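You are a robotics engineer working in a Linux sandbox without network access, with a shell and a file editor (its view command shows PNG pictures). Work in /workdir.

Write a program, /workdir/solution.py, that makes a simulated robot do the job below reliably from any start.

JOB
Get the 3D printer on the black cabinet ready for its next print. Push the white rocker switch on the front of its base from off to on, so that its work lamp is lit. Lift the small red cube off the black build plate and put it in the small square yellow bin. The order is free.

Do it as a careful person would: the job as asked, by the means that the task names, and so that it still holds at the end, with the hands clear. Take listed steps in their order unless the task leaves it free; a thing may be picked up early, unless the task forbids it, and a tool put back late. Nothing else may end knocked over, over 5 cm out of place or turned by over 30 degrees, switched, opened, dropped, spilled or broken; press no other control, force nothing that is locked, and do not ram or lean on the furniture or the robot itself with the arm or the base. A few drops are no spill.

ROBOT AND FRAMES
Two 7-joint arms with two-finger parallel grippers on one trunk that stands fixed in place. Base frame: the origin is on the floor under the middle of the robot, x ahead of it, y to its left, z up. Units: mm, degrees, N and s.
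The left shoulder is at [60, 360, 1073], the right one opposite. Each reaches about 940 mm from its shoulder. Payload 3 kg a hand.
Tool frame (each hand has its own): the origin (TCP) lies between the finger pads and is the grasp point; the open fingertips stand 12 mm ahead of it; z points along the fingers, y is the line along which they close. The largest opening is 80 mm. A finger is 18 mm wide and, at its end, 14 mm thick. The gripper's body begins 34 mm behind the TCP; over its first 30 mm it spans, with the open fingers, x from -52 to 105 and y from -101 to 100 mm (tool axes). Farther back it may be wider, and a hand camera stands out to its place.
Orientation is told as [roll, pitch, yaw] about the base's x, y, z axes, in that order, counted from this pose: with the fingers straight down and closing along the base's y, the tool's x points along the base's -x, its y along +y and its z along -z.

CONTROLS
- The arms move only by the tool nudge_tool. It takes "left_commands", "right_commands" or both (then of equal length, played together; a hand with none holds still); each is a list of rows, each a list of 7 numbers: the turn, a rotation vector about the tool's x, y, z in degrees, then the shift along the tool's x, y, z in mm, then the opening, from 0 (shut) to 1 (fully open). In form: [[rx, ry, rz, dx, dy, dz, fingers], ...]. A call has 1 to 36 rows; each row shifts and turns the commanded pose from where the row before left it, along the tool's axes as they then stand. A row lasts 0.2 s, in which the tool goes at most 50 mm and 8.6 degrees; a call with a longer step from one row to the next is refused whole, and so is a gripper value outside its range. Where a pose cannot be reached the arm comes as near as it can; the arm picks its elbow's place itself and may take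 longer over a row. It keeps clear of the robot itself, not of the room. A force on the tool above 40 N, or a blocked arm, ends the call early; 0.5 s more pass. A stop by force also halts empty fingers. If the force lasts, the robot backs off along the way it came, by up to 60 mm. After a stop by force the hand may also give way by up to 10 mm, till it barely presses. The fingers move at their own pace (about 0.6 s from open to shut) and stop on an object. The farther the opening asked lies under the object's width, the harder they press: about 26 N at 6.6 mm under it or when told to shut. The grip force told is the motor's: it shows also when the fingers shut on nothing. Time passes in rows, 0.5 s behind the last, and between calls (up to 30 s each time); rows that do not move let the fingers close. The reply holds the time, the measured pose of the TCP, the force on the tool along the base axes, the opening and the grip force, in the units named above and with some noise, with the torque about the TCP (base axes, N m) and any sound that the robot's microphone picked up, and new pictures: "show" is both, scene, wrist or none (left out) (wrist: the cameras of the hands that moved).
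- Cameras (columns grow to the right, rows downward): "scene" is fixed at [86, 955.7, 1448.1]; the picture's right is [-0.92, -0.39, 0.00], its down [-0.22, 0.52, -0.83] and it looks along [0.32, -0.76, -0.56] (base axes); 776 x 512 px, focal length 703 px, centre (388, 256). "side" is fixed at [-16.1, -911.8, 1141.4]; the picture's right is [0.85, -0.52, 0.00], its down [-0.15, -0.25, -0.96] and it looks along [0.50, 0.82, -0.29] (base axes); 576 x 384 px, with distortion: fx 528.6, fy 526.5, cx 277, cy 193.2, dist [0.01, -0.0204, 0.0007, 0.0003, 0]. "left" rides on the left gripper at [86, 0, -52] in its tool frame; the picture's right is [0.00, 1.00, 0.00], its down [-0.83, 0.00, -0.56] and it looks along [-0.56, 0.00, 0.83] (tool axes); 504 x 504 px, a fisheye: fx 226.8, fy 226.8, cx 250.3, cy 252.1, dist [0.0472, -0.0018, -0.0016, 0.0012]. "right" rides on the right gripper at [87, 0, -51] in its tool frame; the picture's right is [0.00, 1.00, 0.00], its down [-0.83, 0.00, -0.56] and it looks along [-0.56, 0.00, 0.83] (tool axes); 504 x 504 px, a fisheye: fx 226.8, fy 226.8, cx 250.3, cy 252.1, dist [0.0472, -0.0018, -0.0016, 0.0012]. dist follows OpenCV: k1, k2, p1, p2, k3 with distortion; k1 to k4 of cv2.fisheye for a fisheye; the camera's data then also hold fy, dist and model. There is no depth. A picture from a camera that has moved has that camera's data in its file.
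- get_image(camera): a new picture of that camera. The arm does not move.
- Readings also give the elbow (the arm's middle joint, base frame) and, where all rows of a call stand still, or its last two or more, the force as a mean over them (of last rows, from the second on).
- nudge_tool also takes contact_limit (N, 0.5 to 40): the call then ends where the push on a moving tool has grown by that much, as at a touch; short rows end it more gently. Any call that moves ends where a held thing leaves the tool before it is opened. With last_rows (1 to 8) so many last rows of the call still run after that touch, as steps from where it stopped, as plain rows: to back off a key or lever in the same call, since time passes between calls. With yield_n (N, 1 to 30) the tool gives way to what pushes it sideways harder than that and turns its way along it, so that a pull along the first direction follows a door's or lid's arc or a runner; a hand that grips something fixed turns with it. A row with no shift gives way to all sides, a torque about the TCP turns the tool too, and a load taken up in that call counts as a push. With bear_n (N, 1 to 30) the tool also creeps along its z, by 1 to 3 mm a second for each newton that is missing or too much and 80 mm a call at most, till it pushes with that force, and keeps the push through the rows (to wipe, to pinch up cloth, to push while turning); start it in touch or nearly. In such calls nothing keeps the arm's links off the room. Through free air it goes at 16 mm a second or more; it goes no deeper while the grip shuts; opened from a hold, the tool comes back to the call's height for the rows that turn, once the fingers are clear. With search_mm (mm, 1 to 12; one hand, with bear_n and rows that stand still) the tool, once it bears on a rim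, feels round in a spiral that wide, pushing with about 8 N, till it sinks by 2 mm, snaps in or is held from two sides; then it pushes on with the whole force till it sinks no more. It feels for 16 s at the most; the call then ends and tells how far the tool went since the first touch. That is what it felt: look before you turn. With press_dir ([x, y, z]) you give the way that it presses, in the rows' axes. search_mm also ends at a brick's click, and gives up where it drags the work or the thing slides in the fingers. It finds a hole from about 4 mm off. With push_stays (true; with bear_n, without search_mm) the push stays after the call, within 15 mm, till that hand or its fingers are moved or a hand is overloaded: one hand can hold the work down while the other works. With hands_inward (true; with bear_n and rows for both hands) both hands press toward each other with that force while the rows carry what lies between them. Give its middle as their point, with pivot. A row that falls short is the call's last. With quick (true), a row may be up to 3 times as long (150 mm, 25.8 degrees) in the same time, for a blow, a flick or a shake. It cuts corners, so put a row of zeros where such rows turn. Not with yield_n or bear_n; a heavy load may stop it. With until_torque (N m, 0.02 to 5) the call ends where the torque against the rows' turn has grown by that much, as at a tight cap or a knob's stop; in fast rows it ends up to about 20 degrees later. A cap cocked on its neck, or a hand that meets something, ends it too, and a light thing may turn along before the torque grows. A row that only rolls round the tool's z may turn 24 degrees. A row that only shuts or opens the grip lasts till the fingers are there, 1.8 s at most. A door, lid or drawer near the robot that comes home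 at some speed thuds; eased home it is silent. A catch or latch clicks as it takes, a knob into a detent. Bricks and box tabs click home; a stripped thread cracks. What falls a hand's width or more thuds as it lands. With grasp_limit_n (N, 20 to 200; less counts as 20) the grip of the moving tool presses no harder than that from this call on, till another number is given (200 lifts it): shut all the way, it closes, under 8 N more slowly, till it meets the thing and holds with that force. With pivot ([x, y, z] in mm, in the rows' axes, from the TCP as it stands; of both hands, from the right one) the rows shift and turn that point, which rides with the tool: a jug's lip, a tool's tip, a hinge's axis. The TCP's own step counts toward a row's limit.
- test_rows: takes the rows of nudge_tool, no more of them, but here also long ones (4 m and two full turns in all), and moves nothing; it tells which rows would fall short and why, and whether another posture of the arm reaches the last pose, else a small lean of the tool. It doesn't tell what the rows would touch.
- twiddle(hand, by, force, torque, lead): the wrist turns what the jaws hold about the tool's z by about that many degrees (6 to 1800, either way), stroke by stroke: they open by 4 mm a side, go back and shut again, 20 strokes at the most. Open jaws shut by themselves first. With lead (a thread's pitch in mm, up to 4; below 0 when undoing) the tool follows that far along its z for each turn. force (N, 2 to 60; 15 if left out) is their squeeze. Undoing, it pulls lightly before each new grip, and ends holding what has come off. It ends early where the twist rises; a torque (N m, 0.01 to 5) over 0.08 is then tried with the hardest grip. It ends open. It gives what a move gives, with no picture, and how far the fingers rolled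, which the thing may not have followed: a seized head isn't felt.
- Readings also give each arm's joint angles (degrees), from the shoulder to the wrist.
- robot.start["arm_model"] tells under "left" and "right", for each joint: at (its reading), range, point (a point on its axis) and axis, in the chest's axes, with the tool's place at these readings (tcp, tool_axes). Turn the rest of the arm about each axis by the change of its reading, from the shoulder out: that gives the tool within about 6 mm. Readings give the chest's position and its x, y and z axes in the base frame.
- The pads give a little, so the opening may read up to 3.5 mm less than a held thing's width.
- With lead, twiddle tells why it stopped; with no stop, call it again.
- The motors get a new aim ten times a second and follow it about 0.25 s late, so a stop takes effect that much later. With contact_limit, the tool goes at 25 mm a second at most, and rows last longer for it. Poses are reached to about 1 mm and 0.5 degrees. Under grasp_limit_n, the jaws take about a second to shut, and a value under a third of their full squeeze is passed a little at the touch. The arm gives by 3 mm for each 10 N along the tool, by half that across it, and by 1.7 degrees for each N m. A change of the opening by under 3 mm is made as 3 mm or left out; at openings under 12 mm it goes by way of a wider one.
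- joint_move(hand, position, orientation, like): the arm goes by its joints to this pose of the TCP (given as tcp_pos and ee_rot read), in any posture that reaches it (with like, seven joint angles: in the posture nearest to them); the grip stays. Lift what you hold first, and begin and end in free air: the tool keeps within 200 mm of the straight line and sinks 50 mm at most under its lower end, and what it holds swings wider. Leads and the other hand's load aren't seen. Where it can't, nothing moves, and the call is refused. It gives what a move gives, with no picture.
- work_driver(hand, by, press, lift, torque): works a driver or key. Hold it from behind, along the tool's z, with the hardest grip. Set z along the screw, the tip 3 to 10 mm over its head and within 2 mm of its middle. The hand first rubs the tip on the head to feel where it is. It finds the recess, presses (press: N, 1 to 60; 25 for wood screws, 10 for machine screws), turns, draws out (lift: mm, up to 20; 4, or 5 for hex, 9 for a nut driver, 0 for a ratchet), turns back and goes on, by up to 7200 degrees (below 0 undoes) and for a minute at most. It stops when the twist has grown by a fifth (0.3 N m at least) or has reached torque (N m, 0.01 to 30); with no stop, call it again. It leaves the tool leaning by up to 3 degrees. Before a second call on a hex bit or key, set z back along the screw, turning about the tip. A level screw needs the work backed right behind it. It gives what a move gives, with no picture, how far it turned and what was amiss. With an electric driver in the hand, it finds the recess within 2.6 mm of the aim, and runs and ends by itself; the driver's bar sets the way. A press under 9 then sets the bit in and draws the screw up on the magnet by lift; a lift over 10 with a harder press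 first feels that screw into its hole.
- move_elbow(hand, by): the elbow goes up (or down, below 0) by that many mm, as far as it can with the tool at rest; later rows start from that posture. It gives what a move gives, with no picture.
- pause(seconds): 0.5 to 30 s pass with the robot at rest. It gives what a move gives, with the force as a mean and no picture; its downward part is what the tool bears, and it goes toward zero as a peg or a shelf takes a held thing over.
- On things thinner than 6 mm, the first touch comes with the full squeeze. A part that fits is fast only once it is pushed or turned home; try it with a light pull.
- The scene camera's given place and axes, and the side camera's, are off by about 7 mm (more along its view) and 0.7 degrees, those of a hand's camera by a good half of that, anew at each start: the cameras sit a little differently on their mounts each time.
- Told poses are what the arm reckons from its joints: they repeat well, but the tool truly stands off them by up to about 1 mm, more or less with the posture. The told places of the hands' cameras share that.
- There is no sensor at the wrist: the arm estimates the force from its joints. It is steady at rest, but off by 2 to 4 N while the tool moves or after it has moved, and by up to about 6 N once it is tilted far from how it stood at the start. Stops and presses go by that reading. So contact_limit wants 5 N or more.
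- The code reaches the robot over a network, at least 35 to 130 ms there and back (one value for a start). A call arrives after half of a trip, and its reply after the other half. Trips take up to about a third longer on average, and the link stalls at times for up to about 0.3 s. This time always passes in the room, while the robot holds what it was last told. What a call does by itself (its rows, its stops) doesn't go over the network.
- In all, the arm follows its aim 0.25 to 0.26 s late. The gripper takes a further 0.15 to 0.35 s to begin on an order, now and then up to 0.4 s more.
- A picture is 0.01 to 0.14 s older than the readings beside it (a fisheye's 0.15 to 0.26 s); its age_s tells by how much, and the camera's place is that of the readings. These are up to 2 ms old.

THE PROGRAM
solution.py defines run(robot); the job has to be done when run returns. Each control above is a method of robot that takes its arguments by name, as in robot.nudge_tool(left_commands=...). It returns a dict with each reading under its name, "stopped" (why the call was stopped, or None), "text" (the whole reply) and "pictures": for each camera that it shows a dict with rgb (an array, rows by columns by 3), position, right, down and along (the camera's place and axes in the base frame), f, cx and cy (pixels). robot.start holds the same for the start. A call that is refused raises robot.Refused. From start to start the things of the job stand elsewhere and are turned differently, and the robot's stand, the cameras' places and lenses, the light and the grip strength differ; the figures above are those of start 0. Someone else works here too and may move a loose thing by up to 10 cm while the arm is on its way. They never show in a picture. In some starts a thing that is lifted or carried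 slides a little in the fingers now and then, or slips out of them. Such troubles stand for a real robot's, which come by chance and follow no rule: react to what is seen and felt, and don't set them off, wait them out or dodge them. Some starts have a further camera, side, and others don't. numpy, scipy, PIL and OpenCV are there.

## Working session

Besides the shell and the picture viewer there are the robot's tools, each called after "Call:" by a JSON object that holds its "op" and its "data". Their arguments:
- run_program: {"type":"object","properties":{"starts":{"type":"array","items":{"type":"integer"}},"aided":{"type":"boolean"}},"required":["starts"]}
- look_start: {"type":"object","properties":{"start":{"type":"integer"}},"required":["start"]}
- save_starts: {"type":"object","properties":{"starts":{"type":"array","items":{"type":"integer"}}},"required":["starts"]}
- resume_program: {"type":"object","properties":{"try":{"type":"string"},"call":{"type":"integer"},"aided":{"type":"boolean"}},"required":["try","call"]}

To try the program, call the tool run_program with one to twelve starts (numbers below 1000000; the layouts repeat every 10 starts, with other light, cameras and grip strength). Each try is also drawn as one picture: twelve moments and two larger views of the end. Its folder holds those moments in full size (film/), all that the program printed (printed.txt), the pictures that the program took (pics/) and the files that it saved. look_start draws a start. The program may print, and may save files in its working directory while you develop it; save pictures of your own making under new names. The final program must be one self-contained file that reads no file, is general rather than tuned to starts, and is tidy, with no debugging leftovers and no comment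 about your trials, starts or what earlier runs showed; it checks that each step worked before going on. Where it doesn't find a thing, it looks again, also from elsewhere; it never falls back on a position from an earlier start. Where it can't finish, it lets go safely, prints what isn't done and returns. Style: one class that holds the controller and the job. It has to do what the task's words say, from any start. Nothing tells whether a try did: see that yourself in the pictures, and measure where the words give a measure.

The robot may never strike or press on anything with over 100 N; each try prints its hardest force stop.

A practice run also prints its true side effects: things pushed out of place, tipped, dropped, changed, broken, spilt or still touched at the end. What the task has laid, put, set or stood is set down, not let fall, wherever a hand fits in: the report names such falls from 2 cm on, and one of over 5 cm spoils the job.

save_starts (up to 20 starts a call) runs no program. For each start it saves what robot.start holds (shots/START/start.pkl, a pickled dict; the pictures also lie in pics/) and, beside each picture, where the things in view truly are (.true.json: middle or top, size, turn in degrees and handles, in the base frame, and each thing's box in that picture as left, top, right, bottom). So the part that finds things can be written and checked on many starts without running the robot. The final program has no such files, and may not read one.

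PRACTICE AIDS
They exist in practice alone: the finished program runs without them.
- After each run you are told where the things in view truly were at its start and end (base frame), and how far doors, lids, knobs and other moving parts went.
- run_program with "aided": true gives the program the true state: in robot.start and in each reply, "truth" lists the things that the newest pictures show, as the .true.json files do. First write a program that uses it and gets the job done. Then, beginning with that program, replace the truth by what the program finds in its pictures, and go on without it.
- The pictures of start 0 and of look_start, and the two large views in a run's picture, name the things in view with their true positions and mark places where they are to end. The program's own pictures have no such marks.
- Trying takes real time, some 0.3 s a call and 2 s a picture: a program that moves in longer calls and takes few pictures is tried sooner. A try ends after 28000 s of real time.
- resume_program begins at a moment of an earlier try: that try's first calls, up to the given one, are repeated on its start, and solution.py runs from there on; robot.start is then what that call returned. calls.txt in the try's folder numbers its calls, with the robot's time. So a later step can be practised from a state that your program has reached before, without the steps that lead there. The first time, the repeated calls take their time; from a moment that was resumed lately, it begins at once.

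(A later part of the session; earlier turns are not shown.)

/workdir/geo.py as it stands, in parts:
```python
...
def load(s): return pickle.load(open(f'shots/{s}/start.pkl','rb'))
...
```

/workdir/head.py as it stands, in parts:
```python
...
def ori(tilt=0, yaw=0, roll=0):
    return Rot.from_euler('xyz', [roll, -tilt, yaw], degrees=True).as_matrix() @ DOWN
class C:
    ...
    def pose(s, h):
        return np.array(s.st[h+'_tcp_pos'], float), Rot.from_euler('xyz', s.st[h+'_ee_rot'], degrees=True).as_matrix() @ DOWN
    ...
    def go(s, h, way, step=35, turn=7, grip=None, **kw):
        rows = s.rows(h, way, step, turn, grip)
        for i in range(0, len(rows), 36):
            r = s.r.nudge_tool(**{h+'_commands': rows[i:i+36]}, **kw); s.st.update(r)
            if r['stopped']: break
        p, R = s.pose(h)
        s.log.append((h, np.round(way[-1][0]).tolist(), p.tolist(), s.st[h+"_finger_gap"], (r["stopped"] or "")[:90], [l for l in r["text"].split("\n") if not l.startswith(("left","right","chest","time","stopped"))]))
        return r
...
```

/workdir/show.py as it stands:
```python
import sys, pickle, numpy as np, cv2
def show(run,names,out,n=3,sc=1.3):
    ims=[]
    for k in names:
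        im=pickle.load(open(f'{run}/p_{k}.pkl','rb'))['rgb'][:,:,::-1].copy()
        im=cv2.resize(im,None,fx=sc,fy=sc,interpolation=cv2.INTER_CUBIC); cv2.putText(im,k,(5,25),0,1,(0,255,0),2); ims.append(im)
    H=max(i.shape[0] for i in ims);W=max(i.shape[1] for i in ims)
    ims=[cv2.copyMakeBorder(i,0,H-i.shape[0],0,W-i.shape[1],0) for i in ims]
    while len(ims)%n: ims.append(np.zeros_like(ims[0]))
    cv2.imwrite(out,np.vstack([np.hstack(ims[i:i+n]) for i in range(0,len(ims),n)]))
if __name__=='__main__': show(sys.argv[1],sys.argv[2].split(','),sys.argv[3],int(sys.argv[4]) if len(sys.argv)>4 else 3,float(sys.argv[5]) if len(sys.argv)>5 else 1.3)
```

View /workdir/v/a.png

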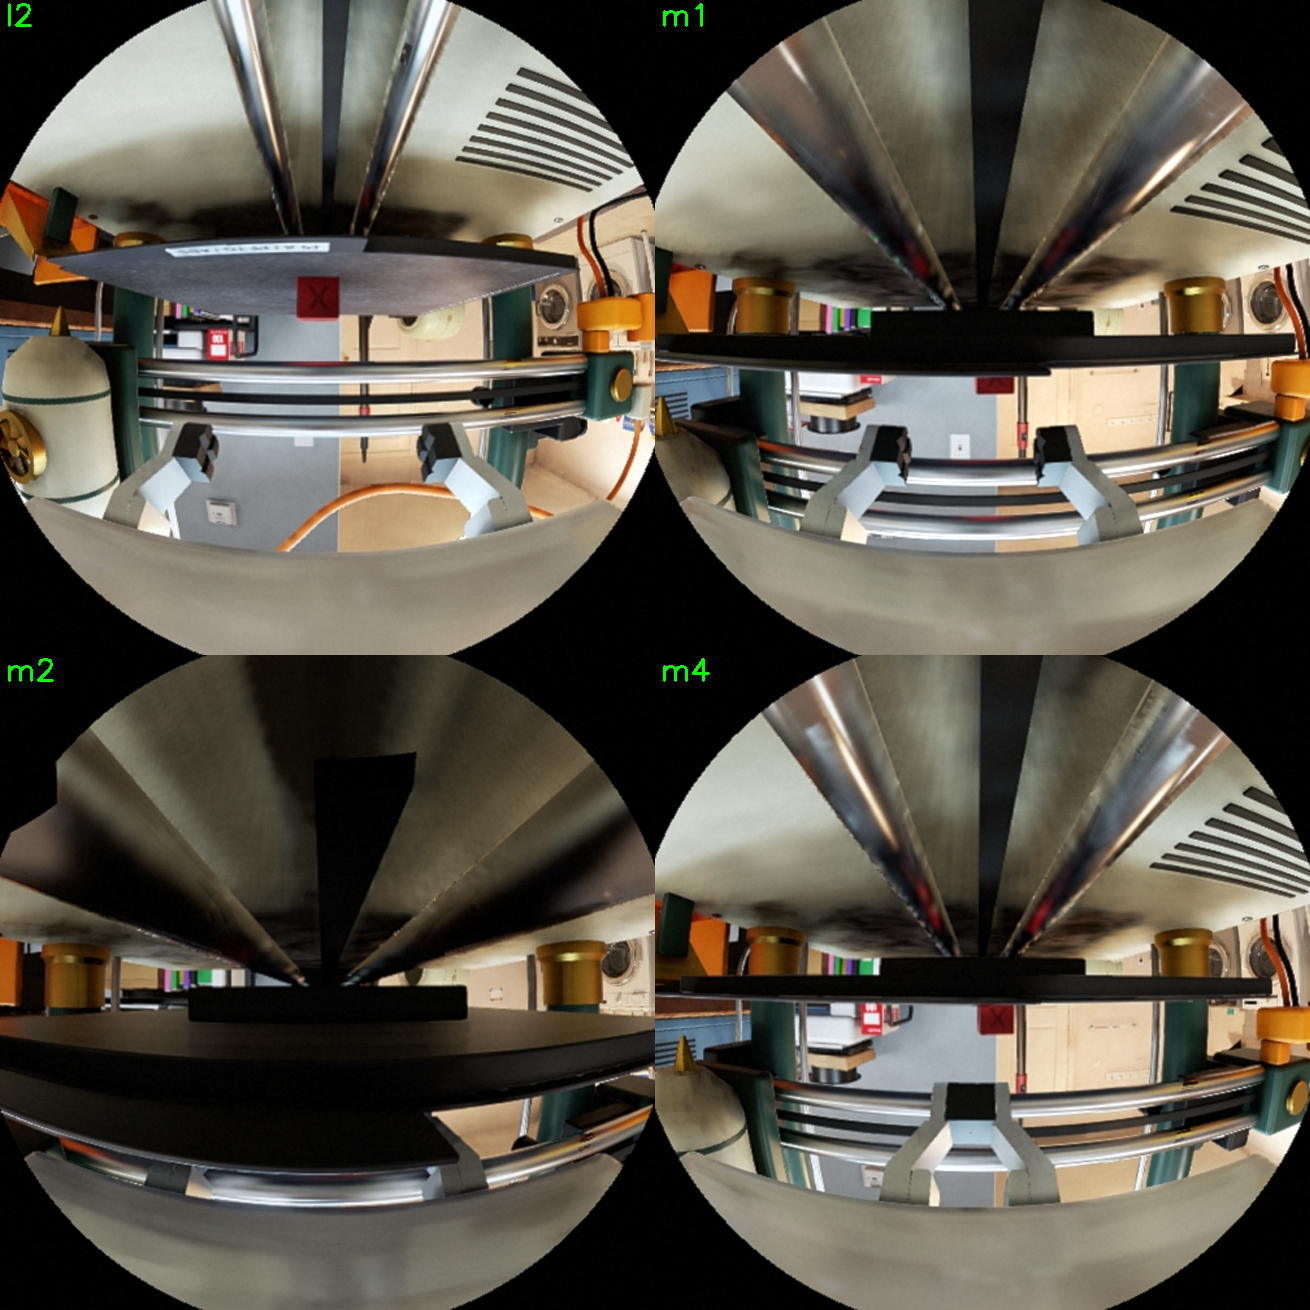

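View /workdir/runs/008_start2/film.png

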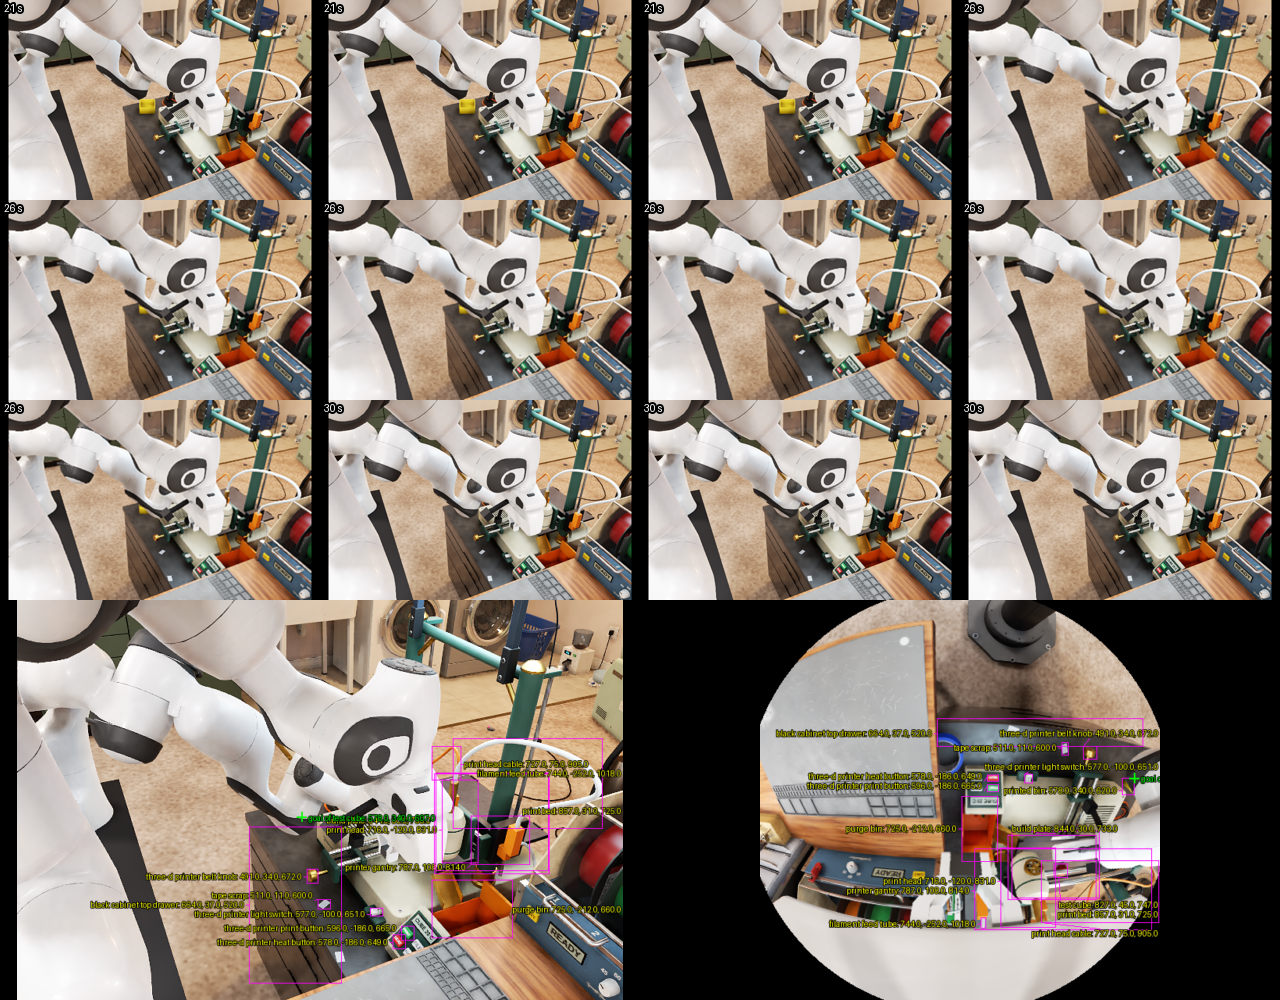

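```bash
cd /workdir; python - <<'E'
import json,glob
seen={}
for f in sorted(glob.glob('shots/2/pics/*.true.json')+glob.glob('shots/12/pics/*.true.json')):
    d=json.load(open(f))
    th=d['things'] if isinstance(d,dict) else d
    for t in th: seen.setdefault(t['name'],t)
for k,t in seen.items():
    if any(w in k for w in ('bed','plate','gantry','cube','head','knob')): print(t)
print(list(seen))
E
```

```text
{'name': 'test cube', 'centre': [763.0, 30.0, 747.0], 'size': [25.0, 25.0, 25.0], 'yaw': -90.0, 'tilt': 0, 'foot_top_z': [734.0, 759.0], 'box': [134, 303, 151, 319]}
{'name': 'print head', 'centre': [716.0, -120.0, 831.0], 'moves': 'slides', 'axis': [0.0, 1.0, 0.0], 'now': -0.0, 'shut_open': [-14.0, 280.0], 'box': [26, 287, 105, 379]}
{'name': 'print head cable', 'centre': [727.0, 75.0, 905.0], 'corners': [[726.0, -102.0, 953.0], [740.0, 303.0, 842.0], [739.0, 303.0, 855.0], [726.0, -102.0, 953.0]], 'top_z': 993.0, 'box': [31, 320, 262, 426]}
{'name': 'printer gantry', 'centre': [787.0, 108.0, 814.0], 'moves': 'slides', 'axis': [0.0, 0.0, 1.0], 'now': -0.0, 'shut_open': [-16.0, 240.0], 'box': [56, 272, 317, 373]}
{'name': 'three-d printer belt knob', 'centre': [491.0, 34.0, 672.0], 'handles': [[490.0, 34.0, 672.0]], 'moves': 'turns', 'axis': [1.0, 0.0, 0.0], 'pivot': [500.0, 34.0, 672.0], 'now': 135.0, 'shut_open': [0.0, 270.0], 'box': [148, 156, 164, 168]}
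['three-d printer light switch', 'test cube', 'printed bin', 'filament feed tube', 'print head', 'filament dryer dry button', 'three-d printer file button', 'three-d printer print button', 'three-d printer purge button', 'filament spool', 'three-d printer heat button', 'print head cable', 'purge bin', 'filament supply tube', 'filament dryer heat dial', 'printer gantry', 'soldering mat', 'three-d printer belt knob']
```

```bash
cd /workdir; python show.py runs/006_start3 sl,l0,l1,l4 v/a.png 2 1.5
```

```text
(no output)
```

View /workdir/v/a.png

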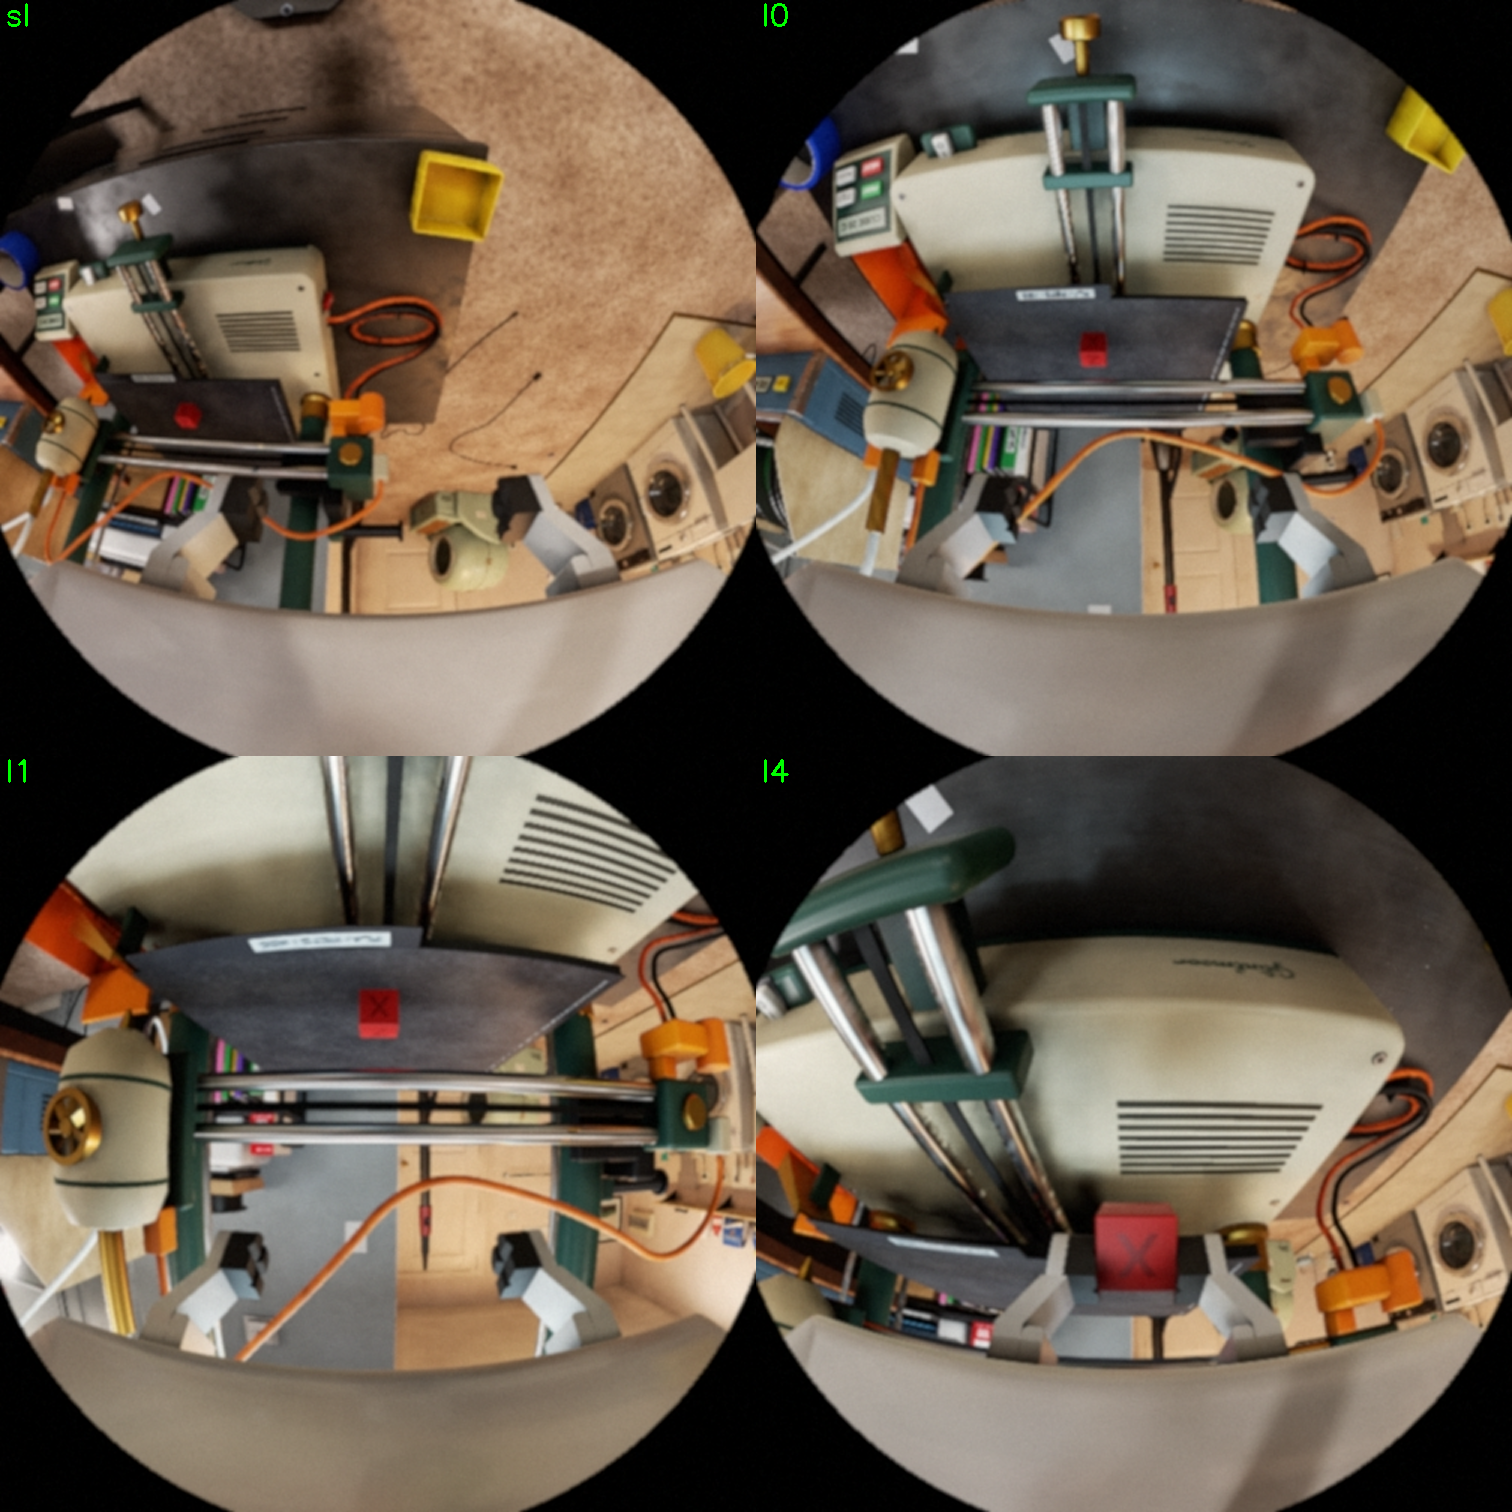

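```bash
cd /workdir; python - <<'E'
head=open('head.py').read()
open('solution.py','w').write(head+'''
def run(robot):
    c = C(robot); T={}
    def see(h, name):
        r = robot.get_image(camera=h); pickle.dump(r['pictures'][h], open(f'p_{name}.pkl','wb'))
        for t in r['truth']: T[t['name']] = t
        print(name, T.get('test cube',{}).get('centre'), c.st['left_tcp_pos'], c.st['left_finger_gap'])
    cu = np.array([763,30,747.]); R=ori(53)
    c.go('left', [(cu+[-45,0,22], R)], grip=.6, step=15); see('left','m1')
    c.go('left', [([660,30,790], R)], grip=1, step=15); see('left','m2')
    c.go('left', [([660,130,790], R)], grip=1, step=15); see('left','m3')
    c.go('left', [([680,130,765], R)], grip=1, step=15); see('left','m4')
    c.go('left', [([600,200,800], ori(30)), ([700,290,770], ori(45,-70))], grip=1, step=15); see('left','m5')
    c.go('left', [([600,250,900], ori(30,-30)), ([640,30,1000], ori(30))], grip=1, step=15); see('left','m6')
    for k in ('print bed','build plate','printer gantry'): print(T.get(k))
    print(list(T))
''')
E
```

```text
(no output)
```

Call:
{"op": "resume_program", "data": {"try": "006_start2", "call": 20, "aided": true}}

```text
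start 2: the program ran to its end; ended at 37 s after 12 calls; force stops 1, the hardest at 40 N; side effects: cube was dragged, not carried; picture: runs/009_start2/film.png
truly, at the start (base frame, mm): three-d printer light switch middle [575.0, -100.0, 651.0], turned to -12.0 degrees (shut -12.0, open 12.0); test cube middle [763.0, 30.0, 747.0], turned -90.0 degrees; printed bin middle [578.0, 340.0, 620.0], turned -114.0 degrees; filament feed tube middle [744.0, -252.0, 1018.0]; print head middle [716.0, -120.0, 831.0], slid to -0.0 (shut -14.0, open 280.0); print head cable middle [727.0, 75.0, 905.0]; filament dryer dry button middle [721.0, -347.0, 812.0], slid to -0.0 (shut 0.0, open 3.0); three-d printer file button middle [596.0, -224.0, 665.0], slid to -0.0 (shut 0.0, open 3.0); three-d printer print button middle [596.0, -186.0, 665.0], slid to -0.0 (shut 0.0, open 3.0); printer gantry middle [787.0, 108.0, 814.0], slid to -0.0 (shut -16.0, open 240.0); three-d printer purge button middle [578.0, -224.0, 649.0], slid to -0.0 (shut 0.0, open 3.0); three-d printer heat button middle [578.0, -186.0, 649.0], slid to -0.0 (shut 0.0, open 3.0); filament spool middle [885.0, -362.0, 879.0], turned -172.0 degrees; filament dryer heat dial middle [716.0, -507.0, 812.0], turned to 0.0 degrees (shut 0.0, open 120.0); soldering mat middle [455.0, -508.0, 763.0], turned -89.0 degrees; three-d printer belt knob middle [491.0, 34.0, 672.0], turned to 135.0 degrees (shut 0.0, open 270.0)
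truly, at the end (base frame, mm): three-d printer light switch middle [577.0, -100.0, 651.0], turned to 12.0 degrees (shut -12.0, open 12.0); test cube middle [827.0, 45.0, 747.0], turned -96.0 degrees; printed bin middle [578.0, 340.0, 620.0], turned -114.0 degrees; print head cable middle [727.0, 75.0, 905.0]; printer gantry middle [787.0, 108.0, 814.0], slid to -0.0 (shut -16.0, open 240.0); filament feed tube middle [744.0, -252.0, 1018.0]; filament dryer dry button middle [721.0, -347.0, 812.0], slid to -0.0 (shut 0.0, open 3.0); three-d printer power switch middle [650.0, 236.0, 646.0], turned to 12.0 degrees (shut -12.0, open 12.0); print head middle [716.0, -120.0, 831.0], slid to -0.0 (shut -14.0, open 280.0); soldering mat middle [455.0, -508.0, 763.0], turned -89.0 degrees; three-d printer file button middle [596.0, -224.0, 665.0], slid to -0.0 (shut 0.0, open 3.0); three-d printer belt knob middle [491.0, 34.0, 672.0], turned to 135.0 degrees (shut 0.0, open 270.0); three-d printer print button middle [596.0, -186.0, 665.0], slid to -0.0 (shut 0.0, open 3.0); three-d printer purge button middle [578.0, -224.0, 649.0], slid to -0.0 (shut 0.0, open 3.0); three-d printer heat button middle [578.0, -186.0, 649.0], slid to -0.0 (shut 0.0, open 3.0); build plate middle [844.0, 30.0, 733.0], turned -90.0 degrees
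truly, parts that move: three-d printer light switch turns from -12 (shut) to 12 (open) degrees: -12 at the start, -12 to 12 on the way, 12 at the end; print head slides from -14 (shut) to 280 (open) mm: -0 at the start, -0 to -0 on the way, -0 at the end; filament dryer dry button slides from 0 (shut) to 3 (open) mm: -0 at the start, -0 to -0 on the way, -0 at the end; three-d printer file button slides from 0 (shut) to 3 (open) mm: -0 at the start, -0 to -0 on the way, -0 at the end; three-d printer print button slides from 0 (shut) to 3 (open) mm: -0 at the start, -0 to -0 on the way, -0 at the end; printer gantry slides from -16 (shut) to 240 (open) mm: -0 at the start, -0 to -0 on the way, -0 at the end; three-d printer purge button slides from 0 (shut) to 3 (open) mm: -0 at the start, -0 to -0 on the way, -0 at the end; three-d printer heat button slides from 0 (shut) to 3 (open) mm: -0 at the start, -0 to -0 on the way, -0 at the end
m1 [825.0, 44.0, 747.0] [718.5, 30.5, 769.2] 47.9
m2 [827.0, 45.0, 747.0] [660.4, 30.4, 790.3] 80.2
m3 [827.0, 45.0, 747.0] [660.1, 129.7, 790.4] 80.2
m4 [827.0, 45.0, 747.0] [679.9, 130.9, 762.9] 80.2
m5 [827.0, 45.0, 747.0] [667.4, 265.5, 780.8] 79.0
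m6 [827.0, 45.0, 747.0] [616.8, 173.9, 933.7] 79.8
{'name': 'print bed', 'centre': [857.0, 31.0, 725.0], 'moves': 'slides', 'axis': [-1.0, 0.0, 0.0], 'now': 0.0, 'shut_open': [0.0, 270.0]}
{'name': 'build plate', 'centre': [844.0, 30.0, 733.0], 'size': [298.0, 316.0, 2.0], 'yaw': -90.0, 'tilt': 0, 'foot_top_z': [733.0, 734.0]}
{'name': 'printer gantry', 'centre': [787.0, 108.0, 814.0], 'moves': 'slides', 'axis': [0.0, 0.0, 1.0], 'now': -0.0, 'shut_open': [-16.0, 240.0]}
['three-d printer light switch', 'test cube', 'printed bin', 'printer gantry', 'build plate', 'print head cable', 'print bed', 'print head', 'three-d printer belt knob', 'three-d printer power switch', 'black cabinet top drawer', 'tape scrap', 'filament feed tube', 'three-d printer print button', 'purge bin', 'three-d printer heat button', 'three-d printer file button', 'black camera lead', 'orange camera lead', 'tied coil of cable', 'filament dryer dry button', 'soldering mat', 'three-d printer purge button']
```

```bash
cd /workdir; python show.py runs/009_start2 m2,m3,m4,m5 v/a.png 2 1.5; cat runs/009_start2/calls.txt | tail -14
```

```text
19 20.8 s get_image
20 21.8 s nudge_tool
21 23.4 s nudge_tool
22 23.5 s get_image
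23 25.1 s nudge_tool
24 25.2 s get_image
25 27.3 s nudge_tool
26 27.4 s get_image
27 28.8 s nudge_tool
28 28.8 s get_image
29 33.2 s nudge_tool
30 33.3 s get_image
31 37.3 s nudge_tool
32 37.4 s get_image
```

View /workdir/v/a.png

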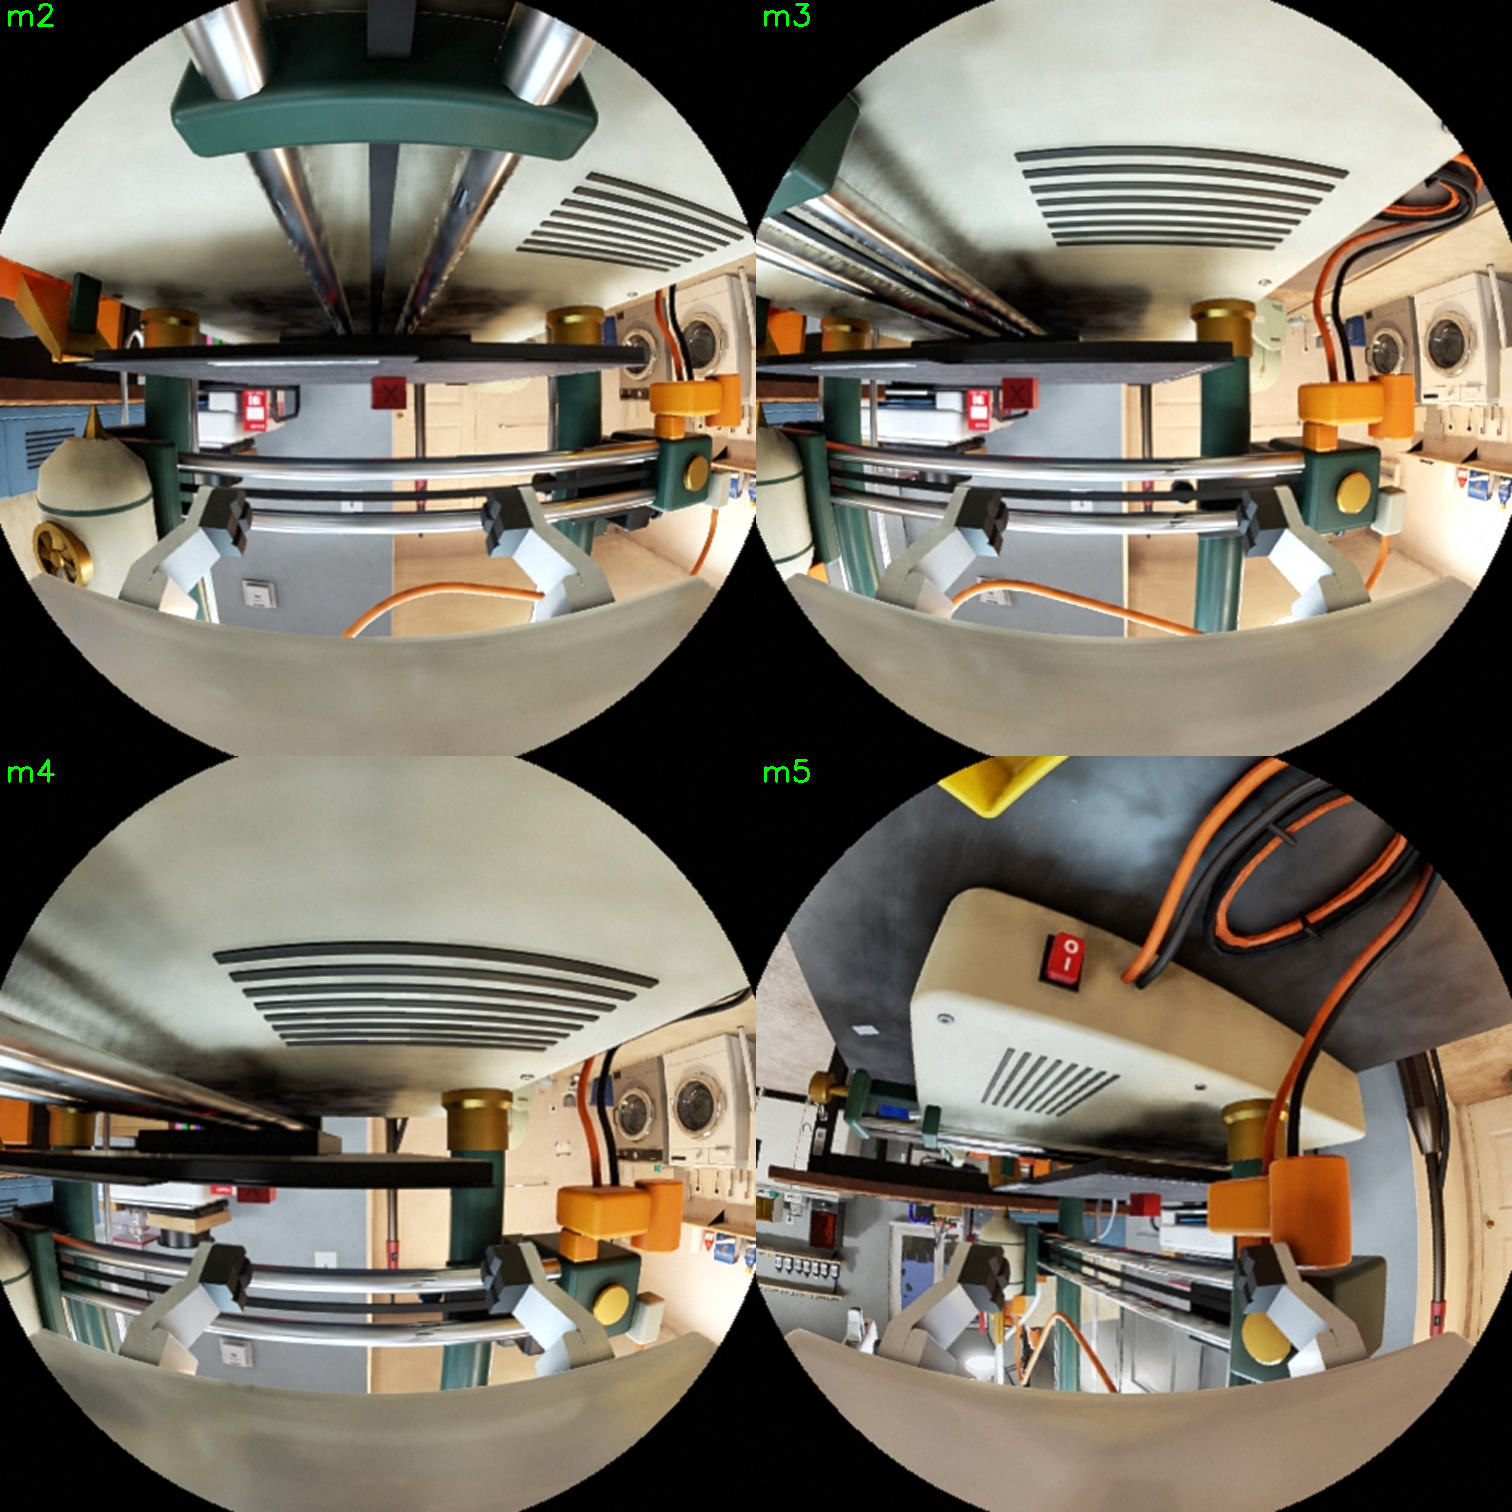

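View /workdir/runs/009_start2/film.png

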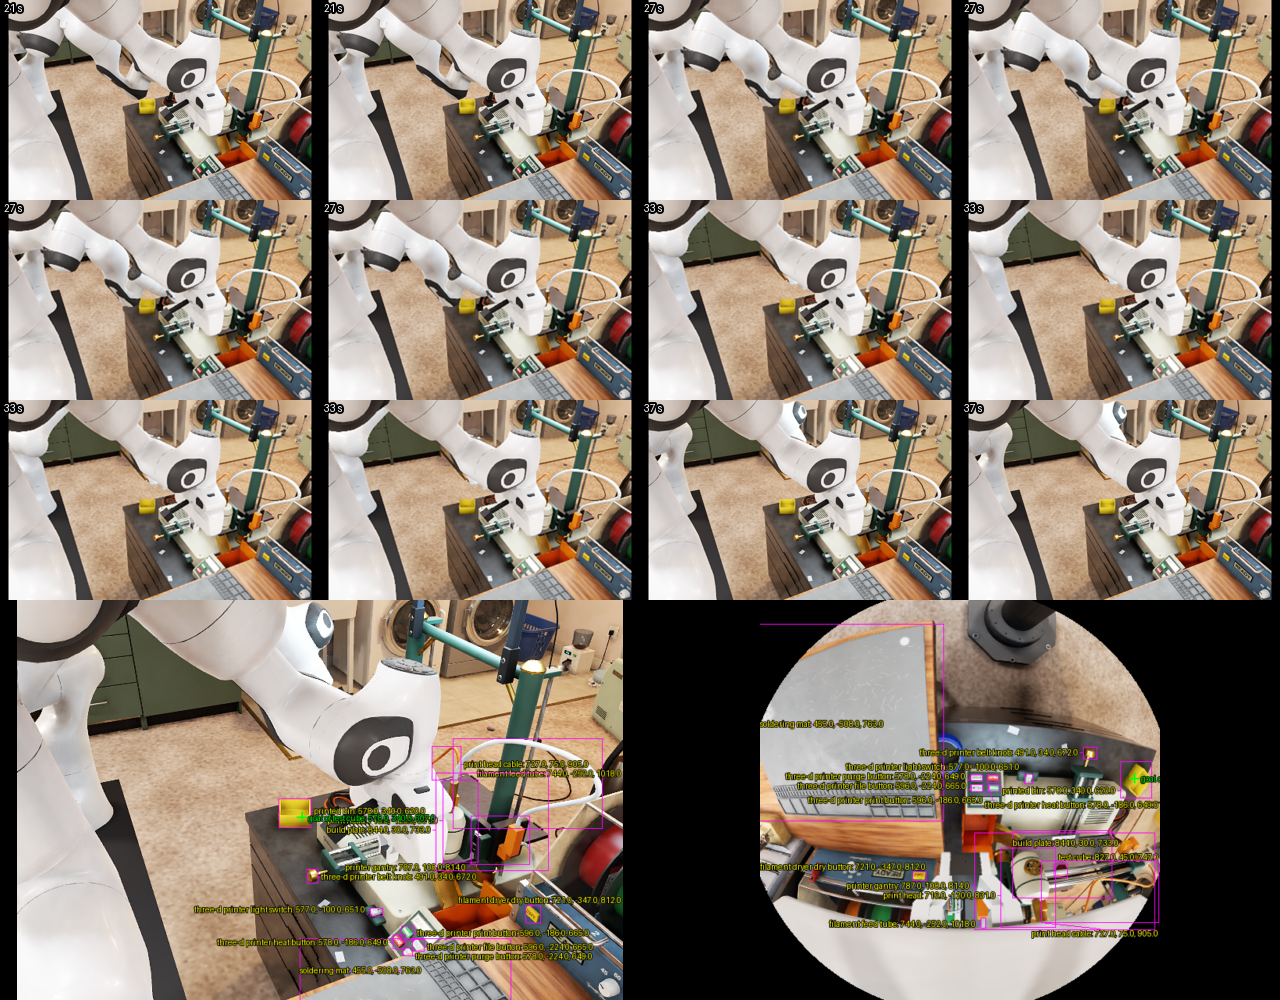

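```bash
cd /workdir; python - <<'E'
head=open('head.py').read()
open('solution.py','w').write(head+'''
def run(robot):
    c = C(robot); T={}
    def see(h, name):
        r = robot.get_image(camera=h); pickle.dump(r['pictures'][h], open(f'p_{name}.pkl','wb'))
        for t in r['truth']: T[t['name']] = t
        print(name, 'cube', T.get('test cube',{}).get('centre'), 'plate', T.get('build plate',{}).get('centre'), T.get('build plate',{}).get('yaw'), 'bed', T.get('print bed',{}).get('now'), c.st['left_tcp_pos'], c.st['left_contact_force'], c.log[-1][4])
    cu = np.array([763,30,747.]); R=ori(53)
    c.go('left', [(cu+[-45,0,22], R)], grip=.6, step=15); see('left','m1')
    R=ori(25)
    c.go('left', [([690,30,790], ori(45)),([700,30,780], R),([715,30,760], R)], grip=0, step=15); see('left','m2')
    c.go('left', [([715,30,740], R)], step=2, contact_limit=6); see('left','m3')
    p,_=c.pose('left')
    pd=(R.T@np.array([0,0,-1.])).tolist()
    for k in range(4):
        p,_=c.pose('left')
        c.go('left', [(p+[-20,0,0], R)], step=3, bear_n=10, press_dir=pd); see('left',f'n{k}')
''')
E
```

```text
(no output)
```

Call:
{"op": "resume_program", "data": {"try": "006_start2", "call": 20, "aided": true}}

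```text
start 2: the program ran to its end; ended at 37 s after 14 calls; force stops 0; side effects: cube was dragged, not carried; picture: runs/010_start2/film.png
truly, at the start (base frame, mm): three-d printer light switch middle [575.0, -100.0, 651.0], turned to -12.0 degrees (shut -12.0, open 12.0); test cube middle [763.0, 30.0, 747.0], turned -90.0 degrees; printed bin middle [578.0, 340.0, 620.0], turned -114.0 degrees; filament feed tube middle [744.0, -252.0, 1018.0]; print head middle [716.0, -120.0, 831.0], slid to -0.0 (shut -14.0, open 280.0); print head cable middle [727.0, 75.0, 905.0]; filament dryer dry button middle [721.0, -347.0, 812.0], slid to -0.0 (shut 0.0, open 3.0); three-d printer file button middle [596.0, -224.0, 665.0], slid to -0.0 (shut 0.0, open 3.0); three-d printer print button middle [596.0, -186.0, 665.0], slid to -0.0 (shut 0.0, open 3.0); printer gantry middle [787.0, 108.0, 814.0], slid to -0.0 (shut -16.0, open 240.0); three-d printer purge button middle [578.0, -224.0, 649.0], slid to -0.0 (shut 0.0, open 3.0); three-d printer heat button middle [578.0, -186.0, 649.0], slid to -0.0 (shut 0.0, open 3.0); filament spool middle [885.0, -362.0, 879.0], turned -172.0 degrees; filament dryer heat dial middle [716.0, -507.0, 812.0], turned to 0.0 degrees (shut 0.0, open 120.0); soldering mat middle [455.0, -508.0, 763.0], turned -89.0 degrees; three-d printer belt knob middle [491.0, 34.0, 672.0], turned to 135.0 degrees (shut 0.0, open 270.0)
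truly, at the end (base frame, mm): three-d printer light switch middle [577.0, -100.0, 651.0], turned to 12.0 degrees (shut -12.0, open 12.0); test cube middle [791.0, 45.0, 747.0], turned -96.0 degrees; printed bin middle [578.0, 340.0, 620.0], turned -114.0 degrees; three-d printer belt knob middle [491.0, 34.0, 672.0], turned to 135.0 degrees (shut 0.0, open 270.0); build plate middle [807.0, 30.0, 733.0], turned -90.0 degrees; printer gantry middle [787.0, 108.0, 814.0], slid to -0.0 (shut -16.0, open 240.0); tape scrap middle [511.0, 11.0, 600.0], turned -65.0 degrees; print bed middle [823.0, 31.0, 725.0], slid to 33.8 (shut 0.0, open 270.0); print head middle [716.0, -120.0, 831.0], slid to -0.0 (shut -14.0, open 280.0); print head cable middle [727.0, 75.0, 905.0]; black cabinet top drawer middle [664.0, 37.0, 520.0], slid to 0.0 (shut 0.0, open 360.0); three-d printer power switch middle [650.0, 236.0, 646.0], turned to 12.0 degrees (shut -12.0, open 12.0); three-d printer print button middle [596.0, -186.0, 665.0], slid to -0.0 (shut 0.0, open 3.0); three-d printer heat button middle [578.0, -186.0, 649.0], slid to -0.0 (shut 0.0, open 3.0); three-d printer file button middle [596.0, -224.0, 665.0], slid to -0.0 (shut 0.0, open 3.0); tape scrap middle [476.0, -137.0, 600.0], turned -15.0 degrees
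truly, parts that move: three-d printer light switch turns from -12 (shut) to 12 (open) degrees: -12 at the start, -12 to 12 on the way, 12 at the end; print head slides from -14 (shut) to 280 (open) mm: -0 at the start, -0 to -0 on the way, -0 at the end; filament dryer dry button slides from 0 (shut) to 3 (open) mm: -0 at the start, -0 to -0 on the way, -0 at the end; three-d printer file button slides from 0 (shut) to 3 (open) mm: -0 at the start, -0 to -0 on the way, -0 at the end; three-d printer print button slides from 0 (shut) to 3 (open) mm: -0 at the start, -0 to -0 on the way, -0 at the end; printer gantry slides from -16 (shut) to 240 (open) mm: -0 at the start, -0 to -0 on the way, -0 at the end; three-d printer purge button slides from 0 (shut) to 3 (open) mm: -0 at the start, -0 to -0 on the way, -0 at the end; three-d printer heat button slides from 0 (shut) to 3 (open) mm: -0 at the start, -0 to -0 on the way, -0 at the end
m1 cube [825.0, 44.0, 747.0] plate [844.0, 30.0, 733.0] -90.0 bed -0.0 [718.5, 30.5, 769.2] [2.4, -0.6, 3.1] 
m2 cube [827.0, 45.0, 747.0] plate [844.0, 30.0, 733.0] -90.0 bed 0.0 [715.5, 30.5, 760.5] [-0.5, 0.4, 1.7] 
m3 cube [827.0, 45.0, 747.0] plate [844.0, 30.0, 733.0] -90.0 bed -0.0 [715.4, 30.0, 748.5] [0.6, -1.1, 1.3] stopped in row 10 (left hand): the force on the tool changed by as much as was asked; the 
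n0 cube [820.0, 45.0, 747.0] plate [837.0, 30.0, 733.0] -90.0 bed 6.1 [698.1, 29.4, 748.5] [5.1, 0.2, 9.8] 
n1 cube [807.0, 45.0, 747.0] plate [824.0, 30.0, 733.0] -90.0 bed 18.1 [677.7, 29.5, 748.6] [6.4, 0.4, 9.1] 
n2 cube [795.0, 45.0, 747.0] plate [812.0, 30.0, 733.0] -90.0 bed 29.9 [657.9, 29.4, 748.6] [4.7, 0.0, 10.5] 
n3 cube [791.0, 45.0, 747.0] plate [807.0, 30.0, 733.0] -90.0 bed 33.8 [635.2, 30.1, 739.3] [2.0, 0.1, 0.5]
```

```bash
cd /workdir; python - <<'E'
from geo import *
ims=[]
for s in range(8):
    d=load(s); 
    row=[]
    for h in ('left','right'):
        im=d['pictures'][h]['rgb'][:,:,::-1]
        row+= [cv2.resize(im[305:385,115:195],None,fx=4.5,fy=4.5,interpolation=cv2.INTER_CUBIC),cv2.resize(im[305:385,305:385],None,fx=4.5,fy=4.5,interpolation=cv2.INTER_CUBIC)]
    ims.append(np.hstack(row))
cv2.imwrite('v/a.png',np.vstack(ims[:4]))
print(load(0)['pictures']['left'].keys(), list(load(0).keys()))
E
```

```text
dict_keys(['position', 'right', 'down', 'along', 'f', 'cx', 'cy', 'fy', 'dist', 'model', 'age_s', 'rgb']) ['stopped', 'text', 'time_s', 'left_tcp_pos', 'left_ee_rot', 'left_contact_force', 'left_wrist_torque', 'left_finger_gap', 'left_grasp_force', 'left_joint angles', 'left_elbow', 'right_tcp_pos', 'right_ee_rot', 'right_contact_force', 'right_wrist_torque', 'right_finger_gap', 'right_grasp_force', 'right_joint angles', 'right_elbow', 'chest position', 'chest axes', 'pictures', 'arm_model']
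```

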